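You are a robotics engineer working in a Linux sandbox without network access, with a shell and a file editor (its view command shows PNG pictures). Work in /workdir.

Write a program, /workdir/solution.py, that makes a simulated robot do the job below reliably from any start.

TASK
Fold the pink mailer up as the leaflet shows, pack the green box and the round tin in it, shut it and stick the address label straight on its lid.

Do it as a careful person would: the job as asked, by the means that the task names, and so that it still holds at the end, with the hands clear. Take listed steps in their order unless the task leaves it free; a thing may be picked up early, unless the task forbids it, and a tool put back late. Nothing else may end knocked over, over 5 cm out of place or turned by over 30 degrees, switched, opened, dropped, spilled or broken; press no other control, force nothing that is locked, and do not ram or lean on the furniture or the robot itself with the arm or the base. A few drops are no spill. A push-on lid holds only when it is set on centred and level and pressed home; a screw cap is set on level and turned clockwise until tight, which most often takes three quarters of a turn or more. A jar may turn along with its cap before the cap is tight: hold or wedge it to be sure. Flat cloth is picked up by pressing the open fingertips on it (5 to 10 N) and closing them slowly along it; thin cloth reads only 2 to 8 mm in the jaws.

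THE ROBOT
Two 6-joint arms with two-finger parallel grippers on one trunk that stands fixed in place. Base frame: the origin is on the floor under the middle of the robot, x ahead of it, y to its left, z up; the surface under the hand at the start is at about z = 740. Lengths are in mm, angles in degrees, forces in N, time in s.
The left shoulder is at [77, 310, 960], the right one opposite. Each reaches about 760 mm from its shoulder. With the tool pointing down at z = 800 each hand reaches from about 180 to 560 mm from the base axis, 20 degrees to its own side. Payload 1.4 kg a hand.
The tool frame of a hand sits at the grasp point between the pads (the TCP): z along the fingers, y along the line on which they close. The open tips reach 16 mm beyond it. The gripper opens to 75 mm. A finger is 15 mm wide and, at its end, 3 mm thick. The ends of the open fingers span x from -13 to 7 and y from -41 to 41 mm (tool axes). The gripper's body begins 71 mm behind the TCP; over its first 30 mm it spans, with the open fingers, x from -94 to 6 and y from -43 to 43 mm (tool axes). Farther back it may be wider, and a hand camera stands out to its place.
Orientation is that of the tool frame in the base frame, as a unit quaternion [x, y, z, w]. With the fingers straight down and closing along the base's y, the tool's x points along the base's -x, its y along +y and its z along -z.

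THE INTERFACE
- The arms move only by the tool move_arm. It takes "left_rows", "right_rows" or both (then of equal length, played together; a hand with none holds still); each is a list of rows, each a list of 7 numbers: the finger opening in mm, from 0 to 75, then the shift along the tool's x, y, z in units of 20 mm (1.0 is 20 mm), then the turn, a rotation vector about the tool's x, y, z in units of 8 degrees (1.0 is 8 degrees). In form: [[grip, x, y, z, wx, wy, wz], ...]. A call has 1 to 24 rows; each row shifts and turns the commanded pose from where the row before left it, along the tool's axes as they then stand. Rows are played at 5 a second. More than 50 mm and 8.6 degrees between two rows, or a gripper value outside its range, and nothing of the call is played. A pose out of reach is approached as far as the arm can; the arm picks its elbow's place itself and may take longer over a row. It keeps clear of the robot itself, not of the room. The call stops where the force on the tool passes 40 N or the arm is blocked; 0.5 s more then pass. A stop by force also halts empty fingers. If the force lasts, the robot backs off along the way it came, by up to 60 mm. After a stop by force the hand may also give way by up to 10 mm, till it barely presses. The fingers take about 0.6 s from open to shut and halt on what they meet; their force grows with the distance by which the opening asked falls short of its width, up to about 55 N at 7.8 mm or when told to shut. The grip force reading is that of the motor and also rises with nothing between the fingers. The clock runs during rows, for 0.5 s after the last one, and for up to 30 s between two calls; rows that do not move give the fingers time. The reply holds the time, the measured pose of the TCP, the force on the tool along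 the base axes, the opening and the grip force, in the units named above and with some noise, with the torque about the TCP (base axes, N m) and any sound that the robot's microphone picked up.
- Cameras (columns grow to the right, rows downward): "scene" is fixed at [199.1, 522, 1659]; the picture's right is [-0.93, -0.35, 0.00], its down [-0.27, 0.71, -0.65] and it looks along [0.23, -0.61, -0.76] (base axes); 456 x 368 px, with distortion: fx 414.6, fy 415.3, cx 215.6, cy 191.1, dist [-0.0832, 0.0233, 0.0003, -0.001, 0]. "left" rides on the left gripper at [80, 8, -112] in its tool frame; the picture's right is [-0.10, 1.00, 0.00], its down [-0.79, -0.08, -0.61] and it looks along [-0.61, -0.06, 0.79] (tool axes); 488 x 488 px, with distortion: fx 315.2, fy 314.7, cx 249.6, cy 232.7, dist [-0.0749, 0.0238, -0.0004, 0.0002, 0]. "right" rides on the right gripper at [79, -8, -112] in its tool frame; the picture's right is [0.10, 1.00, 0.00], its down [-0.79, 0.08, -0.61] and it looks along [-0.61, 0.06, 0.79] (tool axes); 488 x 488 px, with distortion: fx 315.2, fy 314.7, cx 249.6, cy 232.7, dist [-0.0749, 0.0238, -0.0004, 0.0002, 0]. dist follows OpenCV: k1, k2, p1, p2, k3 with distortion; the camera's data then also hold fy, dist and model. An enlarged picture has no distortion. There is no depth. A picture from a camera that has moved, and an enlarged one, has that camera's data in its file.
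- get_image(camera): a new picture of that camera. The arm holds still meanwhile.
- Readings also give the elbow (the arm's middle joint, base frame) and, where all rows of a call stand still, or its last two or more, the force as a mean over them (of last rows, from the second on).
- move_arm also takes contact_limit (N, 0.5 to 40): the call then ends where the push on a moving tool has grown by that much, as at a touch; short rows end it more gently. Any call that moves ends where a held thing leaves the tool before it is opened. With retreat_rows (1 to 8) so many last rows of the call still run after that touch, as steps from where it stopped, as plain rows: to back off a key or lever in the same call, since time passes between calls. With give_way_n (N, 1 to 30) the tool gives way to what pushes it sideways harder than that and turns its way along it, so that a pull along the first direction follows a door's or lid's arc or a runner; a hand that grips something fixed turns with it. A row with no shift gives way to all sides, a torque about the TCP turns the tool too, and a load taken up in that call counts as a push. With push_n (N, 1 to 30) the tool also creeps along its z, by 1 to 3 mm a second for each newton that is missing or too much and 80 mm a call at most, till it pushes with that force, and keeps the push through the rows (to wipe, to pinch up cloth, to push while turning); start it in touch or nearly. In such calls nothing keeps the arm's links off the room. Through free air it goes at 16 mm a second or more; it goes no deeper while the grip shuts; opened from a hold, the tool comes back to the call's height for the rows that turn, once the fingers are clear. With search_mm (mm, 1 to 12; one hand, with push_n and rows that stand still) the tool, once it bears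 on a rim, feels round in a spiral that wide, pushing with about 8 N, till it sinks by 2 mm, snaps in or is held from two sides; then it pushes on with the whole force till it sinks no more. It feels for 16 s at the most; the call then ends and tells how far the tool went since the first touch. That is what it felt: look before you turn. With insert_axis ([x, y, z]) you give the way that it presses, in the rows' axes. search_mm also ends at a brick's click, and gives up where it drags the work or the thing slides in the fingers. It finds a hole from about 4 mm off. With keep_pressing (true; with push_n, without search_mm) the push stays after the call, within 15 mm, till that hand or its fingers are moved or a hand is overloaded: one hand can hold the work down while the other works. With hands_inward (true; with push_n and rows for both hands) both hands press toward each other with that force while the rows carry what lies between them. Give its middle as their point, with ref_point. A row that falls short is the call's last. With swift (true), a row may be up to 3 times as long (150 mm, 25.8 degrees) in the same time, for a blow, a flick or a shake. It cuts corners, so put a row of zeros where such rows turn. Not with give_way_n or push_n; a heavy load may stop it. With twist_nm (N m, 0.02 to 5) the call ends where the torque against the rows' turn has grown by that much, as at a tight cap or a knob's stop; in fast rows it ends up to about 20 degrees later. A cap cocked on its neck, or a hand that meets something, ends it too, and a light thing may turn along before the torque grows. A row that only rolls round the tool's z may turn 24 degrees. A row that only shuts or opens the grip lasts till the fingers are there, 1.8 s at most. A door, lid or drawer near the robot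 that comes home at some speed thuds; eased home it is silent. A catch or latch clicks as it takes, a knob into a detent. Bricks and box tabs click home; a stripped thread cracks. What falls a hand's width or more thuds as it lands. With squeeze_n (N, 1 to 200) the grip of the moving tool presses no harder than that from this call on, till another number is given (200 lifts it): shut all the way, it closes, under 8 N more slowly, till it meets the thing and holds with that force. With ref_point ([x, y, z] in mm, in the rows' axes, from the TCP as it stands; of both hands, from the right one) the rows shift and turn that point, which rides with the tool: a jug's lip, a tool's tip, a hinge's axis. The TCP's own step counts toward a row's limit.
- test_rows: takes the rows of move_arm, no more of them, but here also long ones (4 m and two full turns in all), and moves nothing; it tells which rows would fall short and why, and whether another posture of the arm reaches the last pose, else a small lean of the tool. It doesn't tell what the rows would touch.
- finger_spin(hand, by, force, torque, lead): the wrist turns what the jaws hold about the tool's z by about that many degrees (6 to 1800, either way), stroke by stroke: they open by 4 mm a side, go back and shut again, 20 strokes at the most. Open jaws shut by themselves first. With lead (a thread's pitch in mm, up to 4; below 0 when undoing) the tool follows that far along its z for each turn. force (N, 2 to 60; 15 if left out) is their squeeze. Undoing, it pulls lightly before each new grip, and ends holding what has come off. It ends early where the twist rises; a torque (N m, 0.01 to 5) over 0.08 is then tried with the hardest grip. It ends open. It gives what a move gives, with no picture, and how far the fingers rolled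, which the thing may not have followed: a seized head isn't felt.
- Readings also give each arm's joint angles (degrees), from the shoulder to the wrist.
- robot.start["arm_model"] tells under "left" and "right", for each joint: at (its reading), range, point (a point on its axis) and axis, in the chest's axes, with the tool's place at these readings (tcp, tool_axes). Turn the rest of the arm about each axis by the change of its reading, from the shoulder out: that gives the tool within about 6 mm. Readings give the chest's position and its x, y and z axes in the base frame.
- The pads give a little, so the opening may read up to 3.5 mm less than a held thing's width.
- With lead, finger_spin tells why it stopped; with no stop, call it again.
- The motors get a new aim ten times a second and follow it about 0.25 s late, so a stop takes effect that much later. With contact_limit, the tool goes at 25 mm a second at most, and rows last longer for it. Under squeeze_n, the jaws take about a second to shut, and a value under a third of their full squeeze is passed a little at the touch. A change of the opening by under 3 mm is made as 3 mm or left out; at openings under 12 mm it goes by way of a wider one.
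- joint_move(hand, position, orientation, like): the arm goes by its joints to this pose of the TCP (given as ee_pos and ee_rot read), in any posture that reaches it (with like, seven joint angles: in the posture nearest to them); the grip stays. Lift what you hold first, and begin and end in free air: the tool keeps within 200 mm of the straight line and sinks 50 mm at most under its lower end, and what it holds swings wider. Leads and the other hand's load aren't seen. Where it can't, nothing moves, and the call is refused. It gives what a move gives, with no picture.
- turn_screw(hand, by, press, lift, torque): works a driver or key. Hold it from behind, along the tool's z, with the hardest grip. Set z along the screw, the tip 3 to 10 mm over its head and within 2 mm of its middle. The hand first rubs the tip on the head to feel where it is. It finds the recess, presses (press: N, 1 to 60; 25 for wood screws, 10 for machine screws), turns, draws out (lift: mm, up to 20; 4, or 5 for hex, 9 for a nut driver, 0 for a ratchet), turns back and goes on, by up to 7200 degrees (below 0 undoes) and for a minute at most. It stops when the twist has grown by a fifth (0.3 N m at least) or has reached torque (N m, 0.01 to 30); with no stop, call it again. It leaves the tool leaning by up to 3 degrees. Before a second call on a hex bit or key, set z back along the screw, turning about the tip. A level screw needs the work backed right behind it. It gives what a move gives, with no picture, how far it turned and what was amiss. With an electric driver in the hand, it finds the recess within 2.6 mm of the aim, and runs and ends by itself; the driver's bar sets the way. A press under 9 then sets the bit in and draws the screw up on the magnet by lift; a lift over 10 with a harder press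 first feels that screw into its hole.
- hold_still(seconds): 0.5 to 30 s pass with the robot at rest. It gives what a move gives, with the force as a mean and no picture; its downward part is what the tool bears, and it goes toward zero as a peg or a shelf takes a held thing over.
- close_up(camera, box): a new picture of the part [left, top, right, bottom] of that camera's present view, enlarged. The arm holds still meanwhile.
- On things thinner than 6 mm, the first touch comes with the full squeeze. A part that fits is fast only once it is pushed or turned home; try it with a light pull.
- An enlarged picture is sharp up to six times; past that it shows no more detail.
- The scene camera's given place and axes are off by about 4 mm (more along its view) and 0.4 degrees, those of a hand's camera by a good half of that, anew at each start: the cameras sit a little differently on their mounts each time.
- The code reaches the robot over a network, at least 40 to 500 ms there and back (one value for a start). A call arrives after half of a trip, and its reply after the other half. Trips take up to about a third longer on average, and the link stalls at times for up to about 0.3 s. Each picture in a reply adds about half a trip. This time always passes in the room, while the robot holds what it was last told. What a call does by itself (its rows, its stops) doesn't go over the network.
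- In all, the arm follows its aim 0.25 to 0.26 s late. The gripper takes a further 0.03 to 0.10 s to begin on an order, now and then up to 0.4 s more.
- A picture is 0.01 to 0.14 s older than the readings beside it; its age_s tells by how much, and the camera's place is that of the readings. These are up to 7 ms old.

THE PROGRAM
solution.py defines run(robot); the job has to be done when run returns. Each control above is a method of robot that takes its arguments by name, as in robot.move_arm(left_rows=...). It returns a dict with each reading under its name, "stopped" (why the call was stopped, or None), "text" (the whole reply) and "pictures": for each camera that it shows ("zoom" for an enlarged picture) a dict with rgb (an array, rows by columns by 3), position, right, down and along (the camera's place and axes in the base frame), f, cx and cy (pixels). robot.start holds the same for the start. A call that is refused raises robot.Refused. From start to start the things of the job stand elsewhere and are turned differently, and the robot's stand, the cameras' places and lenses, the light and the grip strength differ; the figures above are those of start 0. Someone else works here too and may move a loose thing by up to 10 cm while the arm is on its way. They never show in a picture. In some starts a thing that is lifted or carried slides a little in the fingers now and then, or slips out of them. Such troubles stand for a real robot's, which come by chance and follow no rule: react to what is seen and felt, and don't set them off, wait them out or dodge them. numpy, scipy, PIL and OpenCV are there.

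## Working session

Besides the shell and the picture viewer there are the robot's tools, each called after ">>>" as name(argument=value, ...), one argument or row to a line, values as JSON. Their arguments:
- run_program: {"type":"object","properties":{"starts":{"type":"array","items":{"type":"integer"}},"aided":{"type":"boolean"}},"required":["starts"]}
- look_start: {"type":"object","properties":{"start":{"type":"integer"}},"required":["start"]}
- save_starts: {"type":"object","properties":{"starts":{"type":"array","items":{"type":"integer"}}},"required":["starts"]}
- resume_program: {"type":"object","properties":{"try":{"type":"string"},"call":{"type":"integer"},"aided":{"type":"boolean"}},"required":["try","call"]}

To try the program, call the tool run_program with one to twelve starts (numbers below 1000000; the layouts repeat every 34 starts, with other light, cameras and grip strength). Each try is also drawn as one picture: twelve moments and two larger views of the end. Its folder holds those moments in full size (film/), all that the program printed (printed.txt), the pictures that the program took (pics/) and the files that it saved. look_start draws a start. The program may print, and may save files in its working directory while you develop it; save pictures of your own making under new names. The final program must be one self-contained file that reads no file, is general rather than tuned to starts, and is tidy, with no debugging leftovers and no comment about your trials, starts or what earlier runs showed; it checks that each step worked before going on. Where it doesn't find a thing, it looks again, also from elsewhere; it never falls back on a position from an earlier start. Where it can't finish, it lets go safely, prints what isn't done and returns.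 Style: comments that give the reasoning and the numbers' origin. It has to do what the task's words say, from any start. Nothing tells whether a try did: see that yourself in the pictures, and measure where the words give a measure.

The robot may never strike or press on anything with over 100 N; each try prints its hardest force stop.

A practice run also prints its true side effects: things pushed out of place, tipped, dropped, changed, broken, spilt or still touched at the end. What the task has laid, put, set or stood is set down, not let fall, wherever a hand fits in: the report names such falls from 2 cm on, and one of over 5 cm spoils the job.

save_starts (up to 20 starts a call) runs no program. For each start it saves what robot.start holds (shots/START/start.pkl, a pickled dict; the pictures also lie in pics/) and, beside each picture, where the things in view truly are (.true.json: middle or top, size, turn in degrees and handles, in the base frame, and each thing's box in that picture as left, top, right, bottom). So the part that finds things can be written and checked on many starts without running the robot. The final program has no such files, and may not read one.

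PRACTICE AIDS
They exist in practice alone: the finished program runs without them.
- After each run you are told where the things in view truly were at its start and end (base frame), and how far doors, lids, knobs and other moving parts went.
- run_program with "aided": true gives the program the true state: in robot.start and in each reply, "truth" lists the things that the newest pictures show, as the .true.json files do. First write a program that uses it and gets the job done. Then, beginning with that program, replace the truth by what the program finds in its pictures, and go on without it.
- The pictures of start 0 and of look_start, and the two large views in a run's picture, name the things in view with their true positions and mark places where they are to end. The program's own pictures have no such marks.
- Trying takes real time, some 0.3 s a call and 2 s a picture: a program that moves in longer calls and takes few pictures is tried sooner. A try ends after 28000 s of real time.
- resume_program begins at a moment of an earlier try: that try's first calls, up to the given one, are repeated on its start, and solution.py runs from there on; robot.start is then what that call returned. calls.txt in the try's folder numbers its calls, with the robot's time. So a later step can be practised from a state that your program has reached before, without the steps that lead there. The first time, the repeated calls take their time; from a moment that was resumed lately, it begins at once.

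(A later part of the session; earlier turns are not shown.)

```bash
cd /workdir; ls; cat tmp/lib.py; tail -80 solution.py
```

```text
__pycache__
dev
dry.sh
last.sh
mk.sh
pics
runs
shots
solution.py
start0
tmp
def w_(a): return vec(cosd(a), 0, sind(a))
def lid(j,B,L,g,v=62,push=(0,0,0),off=0,plane=None,shift=(0,0,0),out=0,M=0):
    R=held(90,45,(L if plane is None else plane)-90); n=vec(sind(L),0,-cosd(L))
    c=vec(54,v,1.4)+58*w_(B); tip=c+62*w_(L)+n*off
    return j.at(tip+shift-out*R[:,2],R,g,push,cross(vec(54,20,0)-tip,push)+vec(0,-M,0))
def wait(h,t):
    if not DRY: h.reply=h.robot.hold_still(seconds=t)
def fr(j,th,s,lean,g,N,v=-35,gap=0,p=35):
    R=held(-90,p,lean); up=vec(sind(lean),0,cosd(lean)); y=vec(cosd(lean),0,-sind(lean))
    H=vec(-54,v,1.4); w=vec(-cosd(th),0,sind(th)); n=vec(sind(th),0,cosd(th))
    tip=H+57.5*w-1.4*n-s*up if th<90+lean else H+(57.5-s)*w-1.4*n
    d=unit(y+np.clip((n@up)/(n@y),-.8,.8)*up); push=N*d/(d@n)
    return j.at(tip+y*(g/2-gap),R,g,push,cross(-y*g/2,push))
def ear(j,side,wall,e,F,gap=0,r=38,pitch=48,hz=10):
    s=1 if side=='left' else -1; k=1 if wall=='back' else -1; th=j.mailer.folds[wall]
    w=vec(k*cosd(th),0,sind(th)); n=vec(-k*sind(th),0,cosd(th)); v=vec(0,s,0)
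    d=v*cosd(e)+n*sind(e); m=-v*sind(e)+n*cosd(e)
    c=vec(54*k,85*s,1.4)+hz*w+r*d
    lean=np.interp(e,[0,70],[5 if k<0 else -5,0])*k*-s
    off=1.4+gap+np.interp(e,[0,45,90],[2.5,5,5])
    return j.at(c-m*off,held(90*s,pitch,lean),0,F*m*[1,1,0])
def carry(j,to,yaw=0,side='right',v=-30):
    h=j.hands; R=held(-90 if side=='right' else 90,15)
    h.move(**{side:[j.at((-58,v,85),R,30),j.at((-57,v,22))]}); h.move(**{side:[j.at((-54,v,22),grip=20)]+[j.at((-54,v,22),grip=0)]*2})
    return lambda: (setattr(j,'mailer',Mailer(vec(*to,740),rz(yaw),j.mailer.folds)), h.move(**{side:[j.at((-54,v,23),R,0)]*3},speed=80), h.move(**{side:[j.at((-54,v,22),R,30),j.at((-57,v,85))]}))
def unhold(j,side):
    h=j.hands; p,R=h.pose(side); h.move(**{side:[At(p+[0,0,3]),At(p-25*R[:,2]+[0,0,10]),At(p-110*R[:,2]+[0,0,20])]})
def hold(j,side,u=0,v=55,pitch=35,grip=60):
    h=j.hands; s=1 if side=='left' else -1; R=held(90*s,pitch); a,b=j.hold_base(side,u,v*s,pitch=pitch,grip=grip)
    h.move(**{side:[j.at(vec(u,v*s,20)-100*R[:,2],R,grip),j.at((u,v*s,14))]}); h.move(**{side:b},speed=40)
def earg(j,e,g,th=85,r=30,hz=22,F=0,out=0,side='right'):
    s=1 if side=='left' else -1
    Q=ry(th-90); d=vec(sind(e),s*cosd(e),0); m=vec(cosd(e),-s*sind(e),0)
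    return j.at(vec(-54,85*s,1.4)+Q@(r*d+[0,0,hz+out]),Q@held(-s*(90+e),18),g,F*Q@m)
def jaw(j,side,v,z,lean,g,u=0,pitch=5,F=(0,0),az=180):
    """outer fingertip at (v,z); lean outward"""
    s=1 if side=='left' else -1; y=vec(0,-s*cosd(lean),sind(lean))
    return j.at(vec(u,s*v,z)+y*g/2,rx(-s*lean)@held(180+s*(180-az),pitch),g,(0,-s*F[0],F[1]))
def onwall(j,side,th=88,g=0,v=58,hz=20,pitch=38,press=0,out=0):
    s=1 if side=='left' else -1; R=ry(th-90)@held(90*s,pitch)
    return j.at(vec(-54,v*s,1.4)+ry(th-90)@[0,0,hz]-out*R[:,2],R,g,(0,0,-press))
def grab(j,side,th=88,**k):
    h=j.hands; h.move(**{side:[onwall(j,side,84,30,out=75,**k),onwall(j,side,84,30,**k)]})
    h.move(**{side:[onwall(j,side,84,20,**k),onwall(j,side,84,0,**k),onwall(j,side,th,0,press=5,**k)]},options=dict(squeeze_n=200))
def oninner(j,side,o,ti,g,r=30,u=-15,pitch=4,F=(0,0),out=0,off=0,t=0):
    s=1 if side=='left' else -1; d=lambda a: vec(0,s*cosd(a),sind(a)); al=o+ti
    p=vec(u,s*88.3,1.4)+58*d(o)+6.8*d(o+t)+(r+out)*d(al)+off*d(al+90)
    return j.at(p,rx(-s*(90-al))@held(180,pitch),g,(0,-s*F[0],F[1]))
def one(j,side,wall,pitch,hz,top=140,hold=6):
    h=j.hands; s=1 if side=='left' else -1; n=f'{side} {wall} ear'; E=lambda e,F,gap=0: ear(j,side,wall,e,F,gap=gap,pitch=pitch,hz=hz)
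    w=E(8,0,gap=9); out=j.mailer.R@vec(0,35*s,25)
    h.move(**{side:[At(w.tip+out+[0,0,50],w.R,0),At(w.tip+out),w]}); j.note()
    for es in ((15,30,45),(60,75,90,105,120,top)):
        h.move(**{side:[E(e,np.interp(e,[0,40,135],[0.5,1.5,2])) for e in es]},speed=60); j.note(**{n:es[-1]})
    wait(h,hold)
    h.move(**{side:[E(e,0) for e in (120,100,80,65)]+[j.at((0,140*s,45)),j.at((-20,150*s,100))]},speed=80); expect(j,**{n:85}); j.look()
def shift(j,d):
    j.mailer=Mailer(j.mailer.origin+d,j.mailer.R,j.mailer.folds); FRAME[0]=j.mailer.origin
def Mh(j,z,g,f=0,u=20,p=36): return j.at((u,85,z),held(180,p),g,(0,0,-f))
def place(j,side,xy,yaw,lift=2,**G):
    h=j.hands; m=j.mailer; j.mailer=Mailer(vec(*xy,740+lift),rz(yaw),m.folds)
    h.move(**{side:[onwall(j,side,88,0,**G)]*3},speed=80)
    j.mailer=Mailer(vec(*xy,740),rz(yaw),m.folds); FRAME[:]=j.mailer.origin,j.mailer.R
    h.move(**{side:[onwall(j,side,88,0,press=5,**G)]})
def under(j,side,o,s=24,lean=None,g=56,F=1.5,u=-22,pitch=22,az=180):
    lean=np.interp(o,[20,90],[48,30]) if lean is None else lean
    v,z=88.3+121*cosd(o)+1.4*sind(o),1.4+121*sind(o)-1.4*cosd(o); a=max(o,90-lean)
    return jaw(j,side,v-s*cosd(a),z-s*sind(a),lean,g,u=u,pitch=pitch,F=(F*sind(o),F*cosd(o)),az=az)
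def lid(j,B,L,g,v=62,push=(0,0,0),off=0,plane=None,shift=(0,0,0),out=0,M=0):
    R=held(90,45,(L if plane is None else plane)-90); n=vec(sind(L),0,-cosd(L))
    c=vec(54,v,1.4)+58*w_(B); tip=c+62*w_(L)+n*off
    return j.at(tip+shift-out*R[:,2],R,g,push,cross(vec(54,20,0)-tip,push)+vec(0,-M,0))
def wait(h,t):
    if not DRY: h.reply=h.robot.hold_still(seconds=t)
def fr(j,th,s,lean,g,N,v=-35,gap=0,p=35):
    R=held(-90,p,lean); up=vec(sind(lean),0,cosd(lean)); y=vec(cosd(lean),0,-sind(lean))
    H=vec(-54,v,1.4); w=vec(-cosd(th),0,sind(th)); n=vec(sind(th),0,cosd(th))
    tip=H+57.5*w-1.4*n-s*up if th<90+lean else H+(57.5-s)*w-1.4*n
    d=unit(y+np.clip((n@up)/(n@y),-.8,.8)*up); push=N*d/(d@n)
    return j.at(tip+y*(g/2-gap),R,g,push,cross(-y*g/2,push))
def ear(j,side,wall,e,F,gap=0,r=38,pitch=48,hz=10):
    s=1 if side=='left' else -1; k=1 if wall=='back' else -1; th=j.mailer.folds[wall]
    w=vec(k*cosd(th),0,sind(th)); n=vec(-k*sind(th),0,cosd(th)); v=vec(0,s,0)
    d=v*cosd(e)+n*sind(e); m=-v*sind(e)+n*cosd(e)
    c=vec(54*k,85*s,1.4)+hz*w+r*d
    lean=np.interp(e,[0,70],[5 if k<0 else -5,0])*k*-s
    off=1.4+gap+np.interp(e,[0,45,90],[2.5,5,5])
    return j.at(c-m*off,held(90*s,pitch,lean),0,F*m*[1,1,0])
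def carry(j,to,yaw=0,side='right',v=-30):
    h=j.hands; R=held(-90 if side=='right' else 90,15)
    h.move(**{side:[j.at((-58,v,85),R,30),j.at((-57,v,22))]}); h.move(**{side:[j.at((-54,v,22),grip=20)]+[j.at((-54,v,22),grip=0)]*2})
    return lambda: (setattr(j,'mailer',Mailer(vec(*to,740),rz(yaw),j.mailer.folds)), h.move(**{side:[j.at((-54,v,23),R,0)]*3},speed=80), h.move(**{side:[j.at((-54,v,22),R,30),j.at((-57,v,85))]}))
def unhold(j,side):
    h=j.hands; p,R=h.pose(side); h.move(**{side:[At(p+[0,0,3]),At(p-25*R[:,2]+[0,0,10]),At(p-110*R[:,2]+[0,0,20])]})
def hold(j,side,u=0,v=55,pitch=35,grip=60):
    h=j.hands; s=1 if side=='left' else -1; R=held(90*s,pitch); a,b=j.hold_base(side,u,v*s,pitch=pitch,grip=grip)
    h.move(**{side:[j.at(vec(u,v*s,20)-100*R[:,2],R,grip),j.at((u,v*s,14))]}); h.move(**{side:b},speed=40)
def earg(j,e,g,th=85,r=30,hz=22,F=0,out=0,side='right'):
    s=1 if side=='left' else -1
    Q=ry(th-90); d=vec(sind(e),s*cosd(e),0); m=vec(cosd(e),-s*sind(e),0)
    return j.at(vec(-54,85*s,1.4)+Q@(r*d+[0,0,hz+out]),Q@held(-s*(90+e),18),g,F*Q@m)
def jaw(j,side,v,z,lean,g,u=0,pitch=5,F=(0,0),az=180):
    """outer fingertip at (v,z); lean outward"""
    s=1 if side=='left' else -1; y=vec(0,-s*cosd(lean),sind(lean))
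    return j.at(vec(u,s*v,z)+y*g/2,rx(-s*lean)@held(180+s*(180-az),pitch),g,(0,-s*F[0],F[1]))
def onwall(j,side,th=88,g=0,v=58,hz=20,pitch=38,press=0,out=0):
    s=1 if side=='left' else -1; R=ry(th-90)@held(90*s,pitch)
    return j.at(vec(-54,v*s,1.4)+ry(th-90)@[0,0,hz]-out*R[:,2],R,g,(0,0,-press))
def grab(j,side,th=88,**k):
    h=j.hands; h.move(**{side:[onwall(j,side,84,30,out=75,**k),onwall(j,side,84,30,**k)]})
    h.move(**{side:[onwall(j,side,84,20,**k),onwall(j,side,84,0,**k),onwall(j,side,th,0,press=5,**k)]},options=dict(squeeze_n=200))
def oninner(j,side,o,ti,g,r=30,u=-15,pitch=4,F=(0,0),out=0,off=0,t=0):
    s=1 if side=='left' else -1; d=lambda a: vec(0,s*cosd(a),sind(a)); al=o+ti
    p=vec(u,s*88.3,1.4)+58*d(o)+6.8*d(o+t)+(r+out)*d(al)+off*d(al+90)
    return j.at(p,rx(-s*(90-al))@held(180,pitch),g,(0,-s*F[0],F[1]))
def one(j,side,wall,pitch,hz,top=140,hold=6):
    h=j.hands; s=1 if side=='left' else -1; n=f'{side} {wall} ear'; E=lambda e,F,gap=0: ear(j,side,wall,e,F,gap=gap,pitch=pitch,hz=hz)
    w=E(8,0,gap=9); out=j.mailer.R@vec(0,35*s,25)
    h.move(**{side:[At(w.tip+out+[0,0,50],w.R,0),At(w.tip+out),w]}); j.note()
    for es in ((15,30,45),(60,75,90,105,120,top)):
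        h.move(**{side:[E(e,np.interp(e,[0,40,135],[0.5,1.5,2])) for e in es]},speed=60); j.note(**{n:es[-1]})
    wait(h,hold)
    h.move(**{side:[E(e,0) for e in (120,100,80,65)]+[j.at((0,140*s,45)),j.at((-20,150*s,100))]},speed=80); expect(j,**{n:85}); j.look()
def shift(j,d):
    j.mailer=Mailer(j.mailer.origin+d,j.mailer.R,j.mailer.folds); FRAME[0]=j.mailer.origin
def Mh(j,z,g,f=0,u=20,p=36): return j.at((u,85,z),held(180,p),g,(0,0,-f))
def place(j,side,xy,yaw,lift=2,**G):
    h=j.hands; m=j.mailer; j.mailer=Mailer(vec(*xy,740+lift),rz(yaw),m.folds)
    h.move(**{side:[onwall(j,side,88,0,**G)]*3},speed=80)
    j.mailer=Mailer(vec(*xy,740),rz(yaw),m.folds); FRAME[:]=j.mailer.origin,j.mailer.R
    h.move(**{side:[onwall(j,side,88,0,press=5,**G)]})
def under(j,side,o,s=24,lean=None,g=56,F=1.5,u=-22,pitch=22,az=180):
    lean=np.interp(o,[20,90],[48,30]) if lean is None else lean
    v,z=88.3+121*cosd(o)+1.4*sind(o),1.4+121*sind(o)-1.4*cosd(o); a=max(o,90-lean)
    return jaw(j,side,v-s*cosd(a),z-s*sind(a),lean,g,u=u,pitch=pitch,F=(F*sind(o),F*cosd(o)),az=az)
def run(robot):
    j=back(robot,'051_start5/s1'); h=j.hands
    h.move(right=[j.at((-60,-140,110))]); unhold(j,'left'); grab(j,'left'); expect(j,front=88); j.look()
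    place(j,'left',(312,-25),0); j.look()
    one(j,'right','front',32,14,top=140,hold=7)
    one(j,'right','back',46,10,top=145,hold=7); keep(j,'s0')
    place(j,'left',(350,-20),-3); j.look(); keep(j,'s1')
    m=j.mailer; j.mailer=Mailer(m.origin+[0,0,30],m.R,m.folds); up=onwall(j,'left',88,0); j.mailer=m
    w=under(j,'right',11,F=0); out=m.R@vec(0,-38,4)
    h.move(left=[up],right=[At(w.tip+out+[0,0,70],w.R,56),At(w.tip+out)]); h.move(right=[w],speed=60); j.note()
    h.move(left=[onwall(j,'left',88,0),onwall(j,'left',88,0,press=5)],speed=50); j.note(right_outer=11)
    h.move(right=[under(j,'right',o) for o in range(20,95,12)],speed=90); j.note(right_outer=90); wait(h,3)
    h.move(right=[under(j,'right',o,F=0) for o in (75,60,45,38)]+[jaw(j,'right',215,75,40,50,u=-22,pitch=22)]); expect(j,right_outer=50); j.look(); keep(j,'s2')
```

```bash
cd /workdir; cat dev/a_core.py dev/b_move.py dev/c_shape.py
```

```text
import cv2
import numpy as np
from scipy.ndimage import map_coordinates
from scipy.optimize import least_squares
from scipy.spatial.transform import Rotation

SIDES = ("left", "right")
UP = np.array([0.0, 0.0, 1.0])
DOWN = np.diag([-1.0, 1.0, -1.0])  # fingers straight down, closing along y
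TIP = 16.0  # the fingertips reach this far beyond the TCP


class Failed(Exception):
    """A step that cannot be finished; the text says what is left undone."""


def vec(*x):
    return np.array(x, float)


def unit(v):
    v = np.asarray(v, float)
    return v / np.linalg.norm(v, axis=-1, keepdims=True)


def cross(a, b):
    a, b = np.asarray(a, float), np.asarray(b, float)
    return a[..., [1, 2, 0]] * b[..., [2, 0, 1]] - a[..., [2, 0, 1]] * b[..., [1, 2, 0]]


def turn(rotvec):
    """Rotation matrix of a rotation vector in degrees."""
    return cv2.Rodrigues(np.radians(np.asarray(rotvec, float)))[0]


def turn_of(R):
    return Rotation.from_matrix(R).as_rotvec(degrees=True)


def rx(a):
    return turn([a, 0, 0])


def ry(a):
    return turn([0, a, 0])


def rz(a):
    return turn([0, 0, a])


def sind(a):
    return np.sin(np.radians(a))


def cosd(a):
    return np.cos(np.radians(a))


def axes(z, x):
    """Tool orientation with the fingers along z and the camera's side as near to x as can be."""
    z = unit(z)
    x = unit(np.asarray(x, float) - np.dot(x, z) * z)
    return np.array([x, cross(z, x), z]).T


def blend(a, b, f):
    """The pose (point, orientation) that lies the share f of the way from a to b."""
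    return a[0] + (b[0] - a[0]) * f, a[1] @ turn(turn_of(a[1].T @ b[1]) * f)


class Arm:
    """One arm's kinematics: as the motors read it, and as it truly stands."""

    USED = [0, 1, 3, 4, 5, 6]  # the third of the seven listed joints does not move
    # The errors that calibration finds, with the spread expected of each: joint zeros (degrees),
    # sag (degrees per N m of gravity), play towards the side that gravity pulls to (degrees),
    # the mount's tilt and shift, and the camera's turn and shift on the gripper.
    SPREAD = np.r_[[1.5] * 3, [3.5] * 3, 0.01, 0.06, 0.1, 0.15, 0.15, 0.01, [0.03] * 3, [0.1] * 3,
                   0.4, 0.5, 0.1, [10.0] * 3, [0.25] * 3, [2.0] * 3]
    USUAL = np.r_[[0.0] * 6, 0.0, 0.03, 0.05, 0.25, 0.2, 0.0, [0.0] * 3, [0.1] * 3,
                  0.0, -0.7, 0.0, [0.0] * 9]

    def __init__(self, start, side):
        model, chest = start["arm_model"][side], np.array(start["chest position"], float)
        self.side = side
        self.at = np.array(model["at"])[self.USED]
        self.range = np.array(model["range"])[self.USED]
        self.points = np.array(model["point"])[self.USED] + chest
        self.axes = unit(np.array(model["axis"])[self.USED])
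        self.tcp = np.array(model["tcp"]) + chest
        self.tool = Rotation.from_matrix(np.array(model["tool_axes"]).T).as_matrix()
        self.errors = self.USUAL.copy()

    def chain(self, q):
        """TCP, tool axes, and each joint's point and axis at the joint readings q."""
        R, t, points, dirs = np.eye(3), np.zeros(3), [], []
        for point, axis, angle in zip(self.points, self.axes, q - self.at):
            points.append(R @ point + t)
            dirs.append(R @ axis)
            R = R @ turn(axis * angle)
            t = points[-1] - R @ point
        return R @ self.tcp + t, R @ self.tool, np.array(points), np.array(dirs)

    def gravity(self, q):
        """Joint torques (N m) of rough link masses; calibration scales them."""
        p, R, P, A = self.chain(q)
        at = np.array([P[0], (P[1] + P[2]) / 2, (P[2] + P[3]) / 2, (P[3] + P[4]) / 2, P[5],
                       p + R @ [-38, 0, -100]])
        weight = 9.81e-3 * vec(0, 1.3, 1.0, 0.45, 0.4, 0.7)
        lever = np.cumsum((at * weight[:, None])[::-1], 0)[::-1] - P * np.cumsum(weight[::-1])[::-1, None]
        return (A * cross(lever, -UP)).sum(1)

    def real(self, q, errors=None, load=None):
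        """Like chain, with the calibrated errors."""
        e = self.errors if errors is None else errors
        load = self.gravity(q) if load is None else load
        p, R, P, A = self.chain(q + e[:6] + e[6:12] * load + e[12:18] * np.tanh(load / 0.05))
        Q = turn(e[18:21])
        t = self.points[0] + e[21:24] - Q @ self.points[0]
        return Q @ p + t, Q @ R, P @ Q.T + t, A @ Q.T

    def solve(self, p, R, q, real=True):
        """Joint readings near q for this TCP pose, and their margin to the stops (< 0: no reach)."""
        for _ in range(40):
            p1, R1, P, A = self.real(q) if real else self.chain(q)
            miss = np.r_[p - p1, 200 * np.radians(turn_of(R @ R1.T))]
            if np.abs(miss).max() < 0.05:
                break
            J = np.vstack([cross(A, p1 - P).T, 200 * A.T])
            step = np.degrees(np.linalg.solve(J.T @ J + 25 * np.eye(6), J.T @ miss))
            q = q + step * min(1.0, 20 / np.abs(step).max())
        if np.abs(miss).max() > 0.5:
            return q, -np.abs(miss).max()
        return q, min((q - self.range[:, 0]).min(), (self.range[:, 1] - q).min())


# Joint stiffness (N m per radian), from the joints' lag under a measured push.
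STIFFNESS = vec(80, 80, 80, 10, 10, 10)


def tip_of(p, R):
    return p + TIP * R[:, 2]


class At:
    """A point of a hand's way: the middle between the fingertips, the tool's axes, the opening
    and the force that the fingertips are to exert. Axes and opening stay if left out."""

    def __init__(self, tip, R=None, grip=None, push=(0, 0, 0), twist=(0, 0, 0)):
        self.tip, self.R, self.grip = np.array(tip, float), R, grip
        self.push, self.twist = np.array(push, float), np.array(twist, float)


class Hands:
    """Moves both hands in true (calibrated) coordinates."""

    def __init__(self, robot):
        self.robot = robot
        self.reply = robot.start
        self.arm = {s: Arm(robot.start, s) for s in SIDES}
        self.aim = {s: self.joints(s) for s in SIDES}  # the joint angles last commanded
        self.goal = {s: At(*self.pose(s), self.width(s)) for s in SIDES}  # what they stand for

    def joints(self, side):
        return np.array(self.reply[side + "_joint angles"])[Arm.USED]

    def pose(self, side):
        p, R = self.arm[side].real(self.joints(side))[:2]
        return tip_of(p, R), R

    def force(self, side):
        return np.array(self.reply[side + "_contact_force"], float)

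    def width(self, side):
        return float(self.reply[side + "_width"])

    def anchor(self, side):
        """Rows are steps from the last command, which is unknown at first and after a stop;
        a joint move to where the hand stands makes it known again."""
        q = self.joints(side)
        p, R = self.arm[side].chain(q)[:2]
        self.aim[side], self.goal[side] = q, At(*self.pose(side), self.goal[side].grip)
        try:
            self.reply = self.robot.joint_move(hand=side, position=p.tolist(),
                                               orientation=Rotation.from_matrix(R).as_quat().tolist(),
                                               like=np.insert(q, 2, 0.0).tolist())
        except self.robot.Refused:  # a stop has set the command to the measured pose anyway
            pass

    def track(self, side, way, speed):
        """One (command, joints at rest, way point) for each row along a list of At."""
        arm, here, out = self.arm[side], self.goal[side], []
        q = self.aim[side]
        for goal in way:
            R = here.R if goal.R is None else goal.R
            grip = here.grip if goal.grip is None else goal.grip
            # A newton moves the command by up to 7 mm, so the push is ramped as well.
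            steps = max(np.linalg.norm(goal.tip - here.tip) / (0.2 * speed), 1,
                        np.linalg.norm(turn_of(here.R.T @ R)) / 7, np.linalg.norm(goal.push - here.push) / 2.5)
            n = int(np.ceil(steps - 1e-3))
            for f in np.arange(1, n + 1) / n:
                at = At(*blend((here.tip, here.R), (goal.tip, R), f), here.grip + (grip - here.grip) * f,
                        here.push + (goal.push - here.push) * f, here.twist + (goal.twist - here.twist) * f)
                q, margin = arm.solve(at.tip - TIP * at.R[:, 2], at.R, q)
                if margin < 0.5:
                    raise Failed(f"the {side} arm cannot reach {np.round(at.tip)} ({np.round(q)})")
                P, A = arm.real(q)[2:]
                lead = np.degrees((cross(A, at.tip - P) @ at.push + A @ at.twist) / 1000 / STIFFNESS)
                out.append((q + lead, q, at))
            here = at
        return out

    def play(self, tracks, **options):
        """Plays the tracks of one or both hands together. Returns why it was stopped, or None."""
        length = max(len(t) for t in tracks.values())
        tracks = {s: t + [t[-1]] * (length - len(t)) for s, t in tracks.items()}
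        for first in range(0, length, 24):
            rows = {}
            for side, track in tracks.items():
                p0, R0 = self.arm[side].chain(self.aim[side])[:2]
                rows[side + "_rows"] = []
                for aim, _, at in track[first:first + 24]:
                    p, R = self.arm[side].chain(aim)[:2]
                    rows[side + "_rows"].append([float(at.grip), *(R0.T @ (p - p0) / 20), *(turn_of(R0.T @ R) / 8)])
                    p0, R0 = p, R
                self.aim[side], self.goal[side] = aim, at
            # Swift rows may be longer, which a push's ramp on top of a full step needs.
            swift = any(np.linalg.norm(r[1:4]) > 2.45 or np.linalg.norm(r[4:]) > 1.06 for t in rows.values() for r in t)
            self.reply = self.robot.move_arm(**rows, **options, **({"swift": True} if swift else {}))
            self.trace(tracks)
            why = self.reply["stopped"] or ("out of reach" if "out of reach" in self.reply["text"] else None)
            if why:
                for side in SIDES:  # a stop resets the commands of both hands
                    self.anchor(side)
                return why
        return None

    def move(self, speed=120, options=None, **ways):
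        return self.play({s: self.track(s, w, speed) for s, w in ways.items()}, **(options or {}))

    def trace(self, sides):
        pass


def hand_spheres(opening):
    """The gripper as spheres (x, y, z, radius) in tool axes, from its given size and its outline."""
    out = []
    for z, back, thick in ((12, -7, 3), (4, -14, 4), (-6, -23, 5.5), (-18, -33, 8), (-30, -44, 12),
                           (-43, -58, 17), (-57, -90, 23)):
        r = max(thick / 2, 2.5)
        for x in np.linspace(6 - r, back + r, int((6 - back) / max(1.6 * r, 9)) + 1):
            out += [(x, s * (opening + thick) / 2, z, r) for s in (-1, 1)]
    out += [(x, y, -77, 11) for x in np.linspace(-84, -4, 5) for y in np.linspace(-33, 33, 4)]
    out += [(-44, 0, z, 30) for z in (-105, -130, -155, -180)] + [(-84, 0, -97, 15)]
    out += [(x, 0, -122, 7) for x in (0, 15, 30, 45, 60)] + [(88, 0, -120, 17)]
    return np.array(out, float)


def arm_spheres(arm, q, opening, real=True):
    """Spheres (x, y, z, radius) of the hand, wrist and forearm in the base frame."""
    p, R, P, A = arm.real(q) if real else arm.chain(q)
    hand = hand_spheres(opening)
    hand[:, :3] = hand[:, :3] @ R.T + p
    wrist = p + R @ [-44, 0, -167]
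    out = unit(P[4] - wrist)
    out = A[4] * np.sign(A[4] @ out)
    across = unit(cross(A[2], P[3] - P[2]))
    across *= np.sign(across[2]) or 1
    links = [(*(wrist + out * d), 34) for d in (50, 68)]
    links += [(*((wrist + out * 55) * (1 - f) + (P[3] + out * 25) * f), 26) for f in (0.5, 0.9)]
    links += [(*(P[3] + A[3] * d), 34) for d in (-12, 12)]
    links += [(*(P[2] * (1 - f) + P[3] * f + across * 45 * (1 - f)), 36) for f in np.linspace(0.1, 0.85, 6)]
    return np.vstack([hand, links])


def sphere_gap(a, b):
    return (np.linalg.norm(a[:, None, :3] - b[None, :, :3], axis=2) - a[:, 3, None] - b[None, :, 3]).min()


def body_gap(spheres):
    """Gap to the robot's own stand: solid for x < 155 and z < 852, as test_rows reports it."""
    d = spheres[:, [0, 2]] - [155, 852]
    return (np.linalg.norm(np.maximum(d, 0), axis=1) + np.minimum(d.max(1), 0) - spheres[:, 3]).min()


class Block:
    """An upright box: middle of its footprint, bearing of its first side, and size from the table up."""

    def __init__(self, centre, yaw, size):
        self.centre, self.yaw, self.size = vec(*centre[:2], TABLE), yaw, np.array(size, float)

    def gap(self, spheres):
        d = np.abs((spheres[:, :3] - self.centre) @ rz(self.yaw)) - self.size * [0.5, 0.5, 1]
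        return (np.linalg.norm(np.maximum(d, 0), axis=1) + np.minimum(d.max(1), 0) - spheres[:, 3]).min()
```

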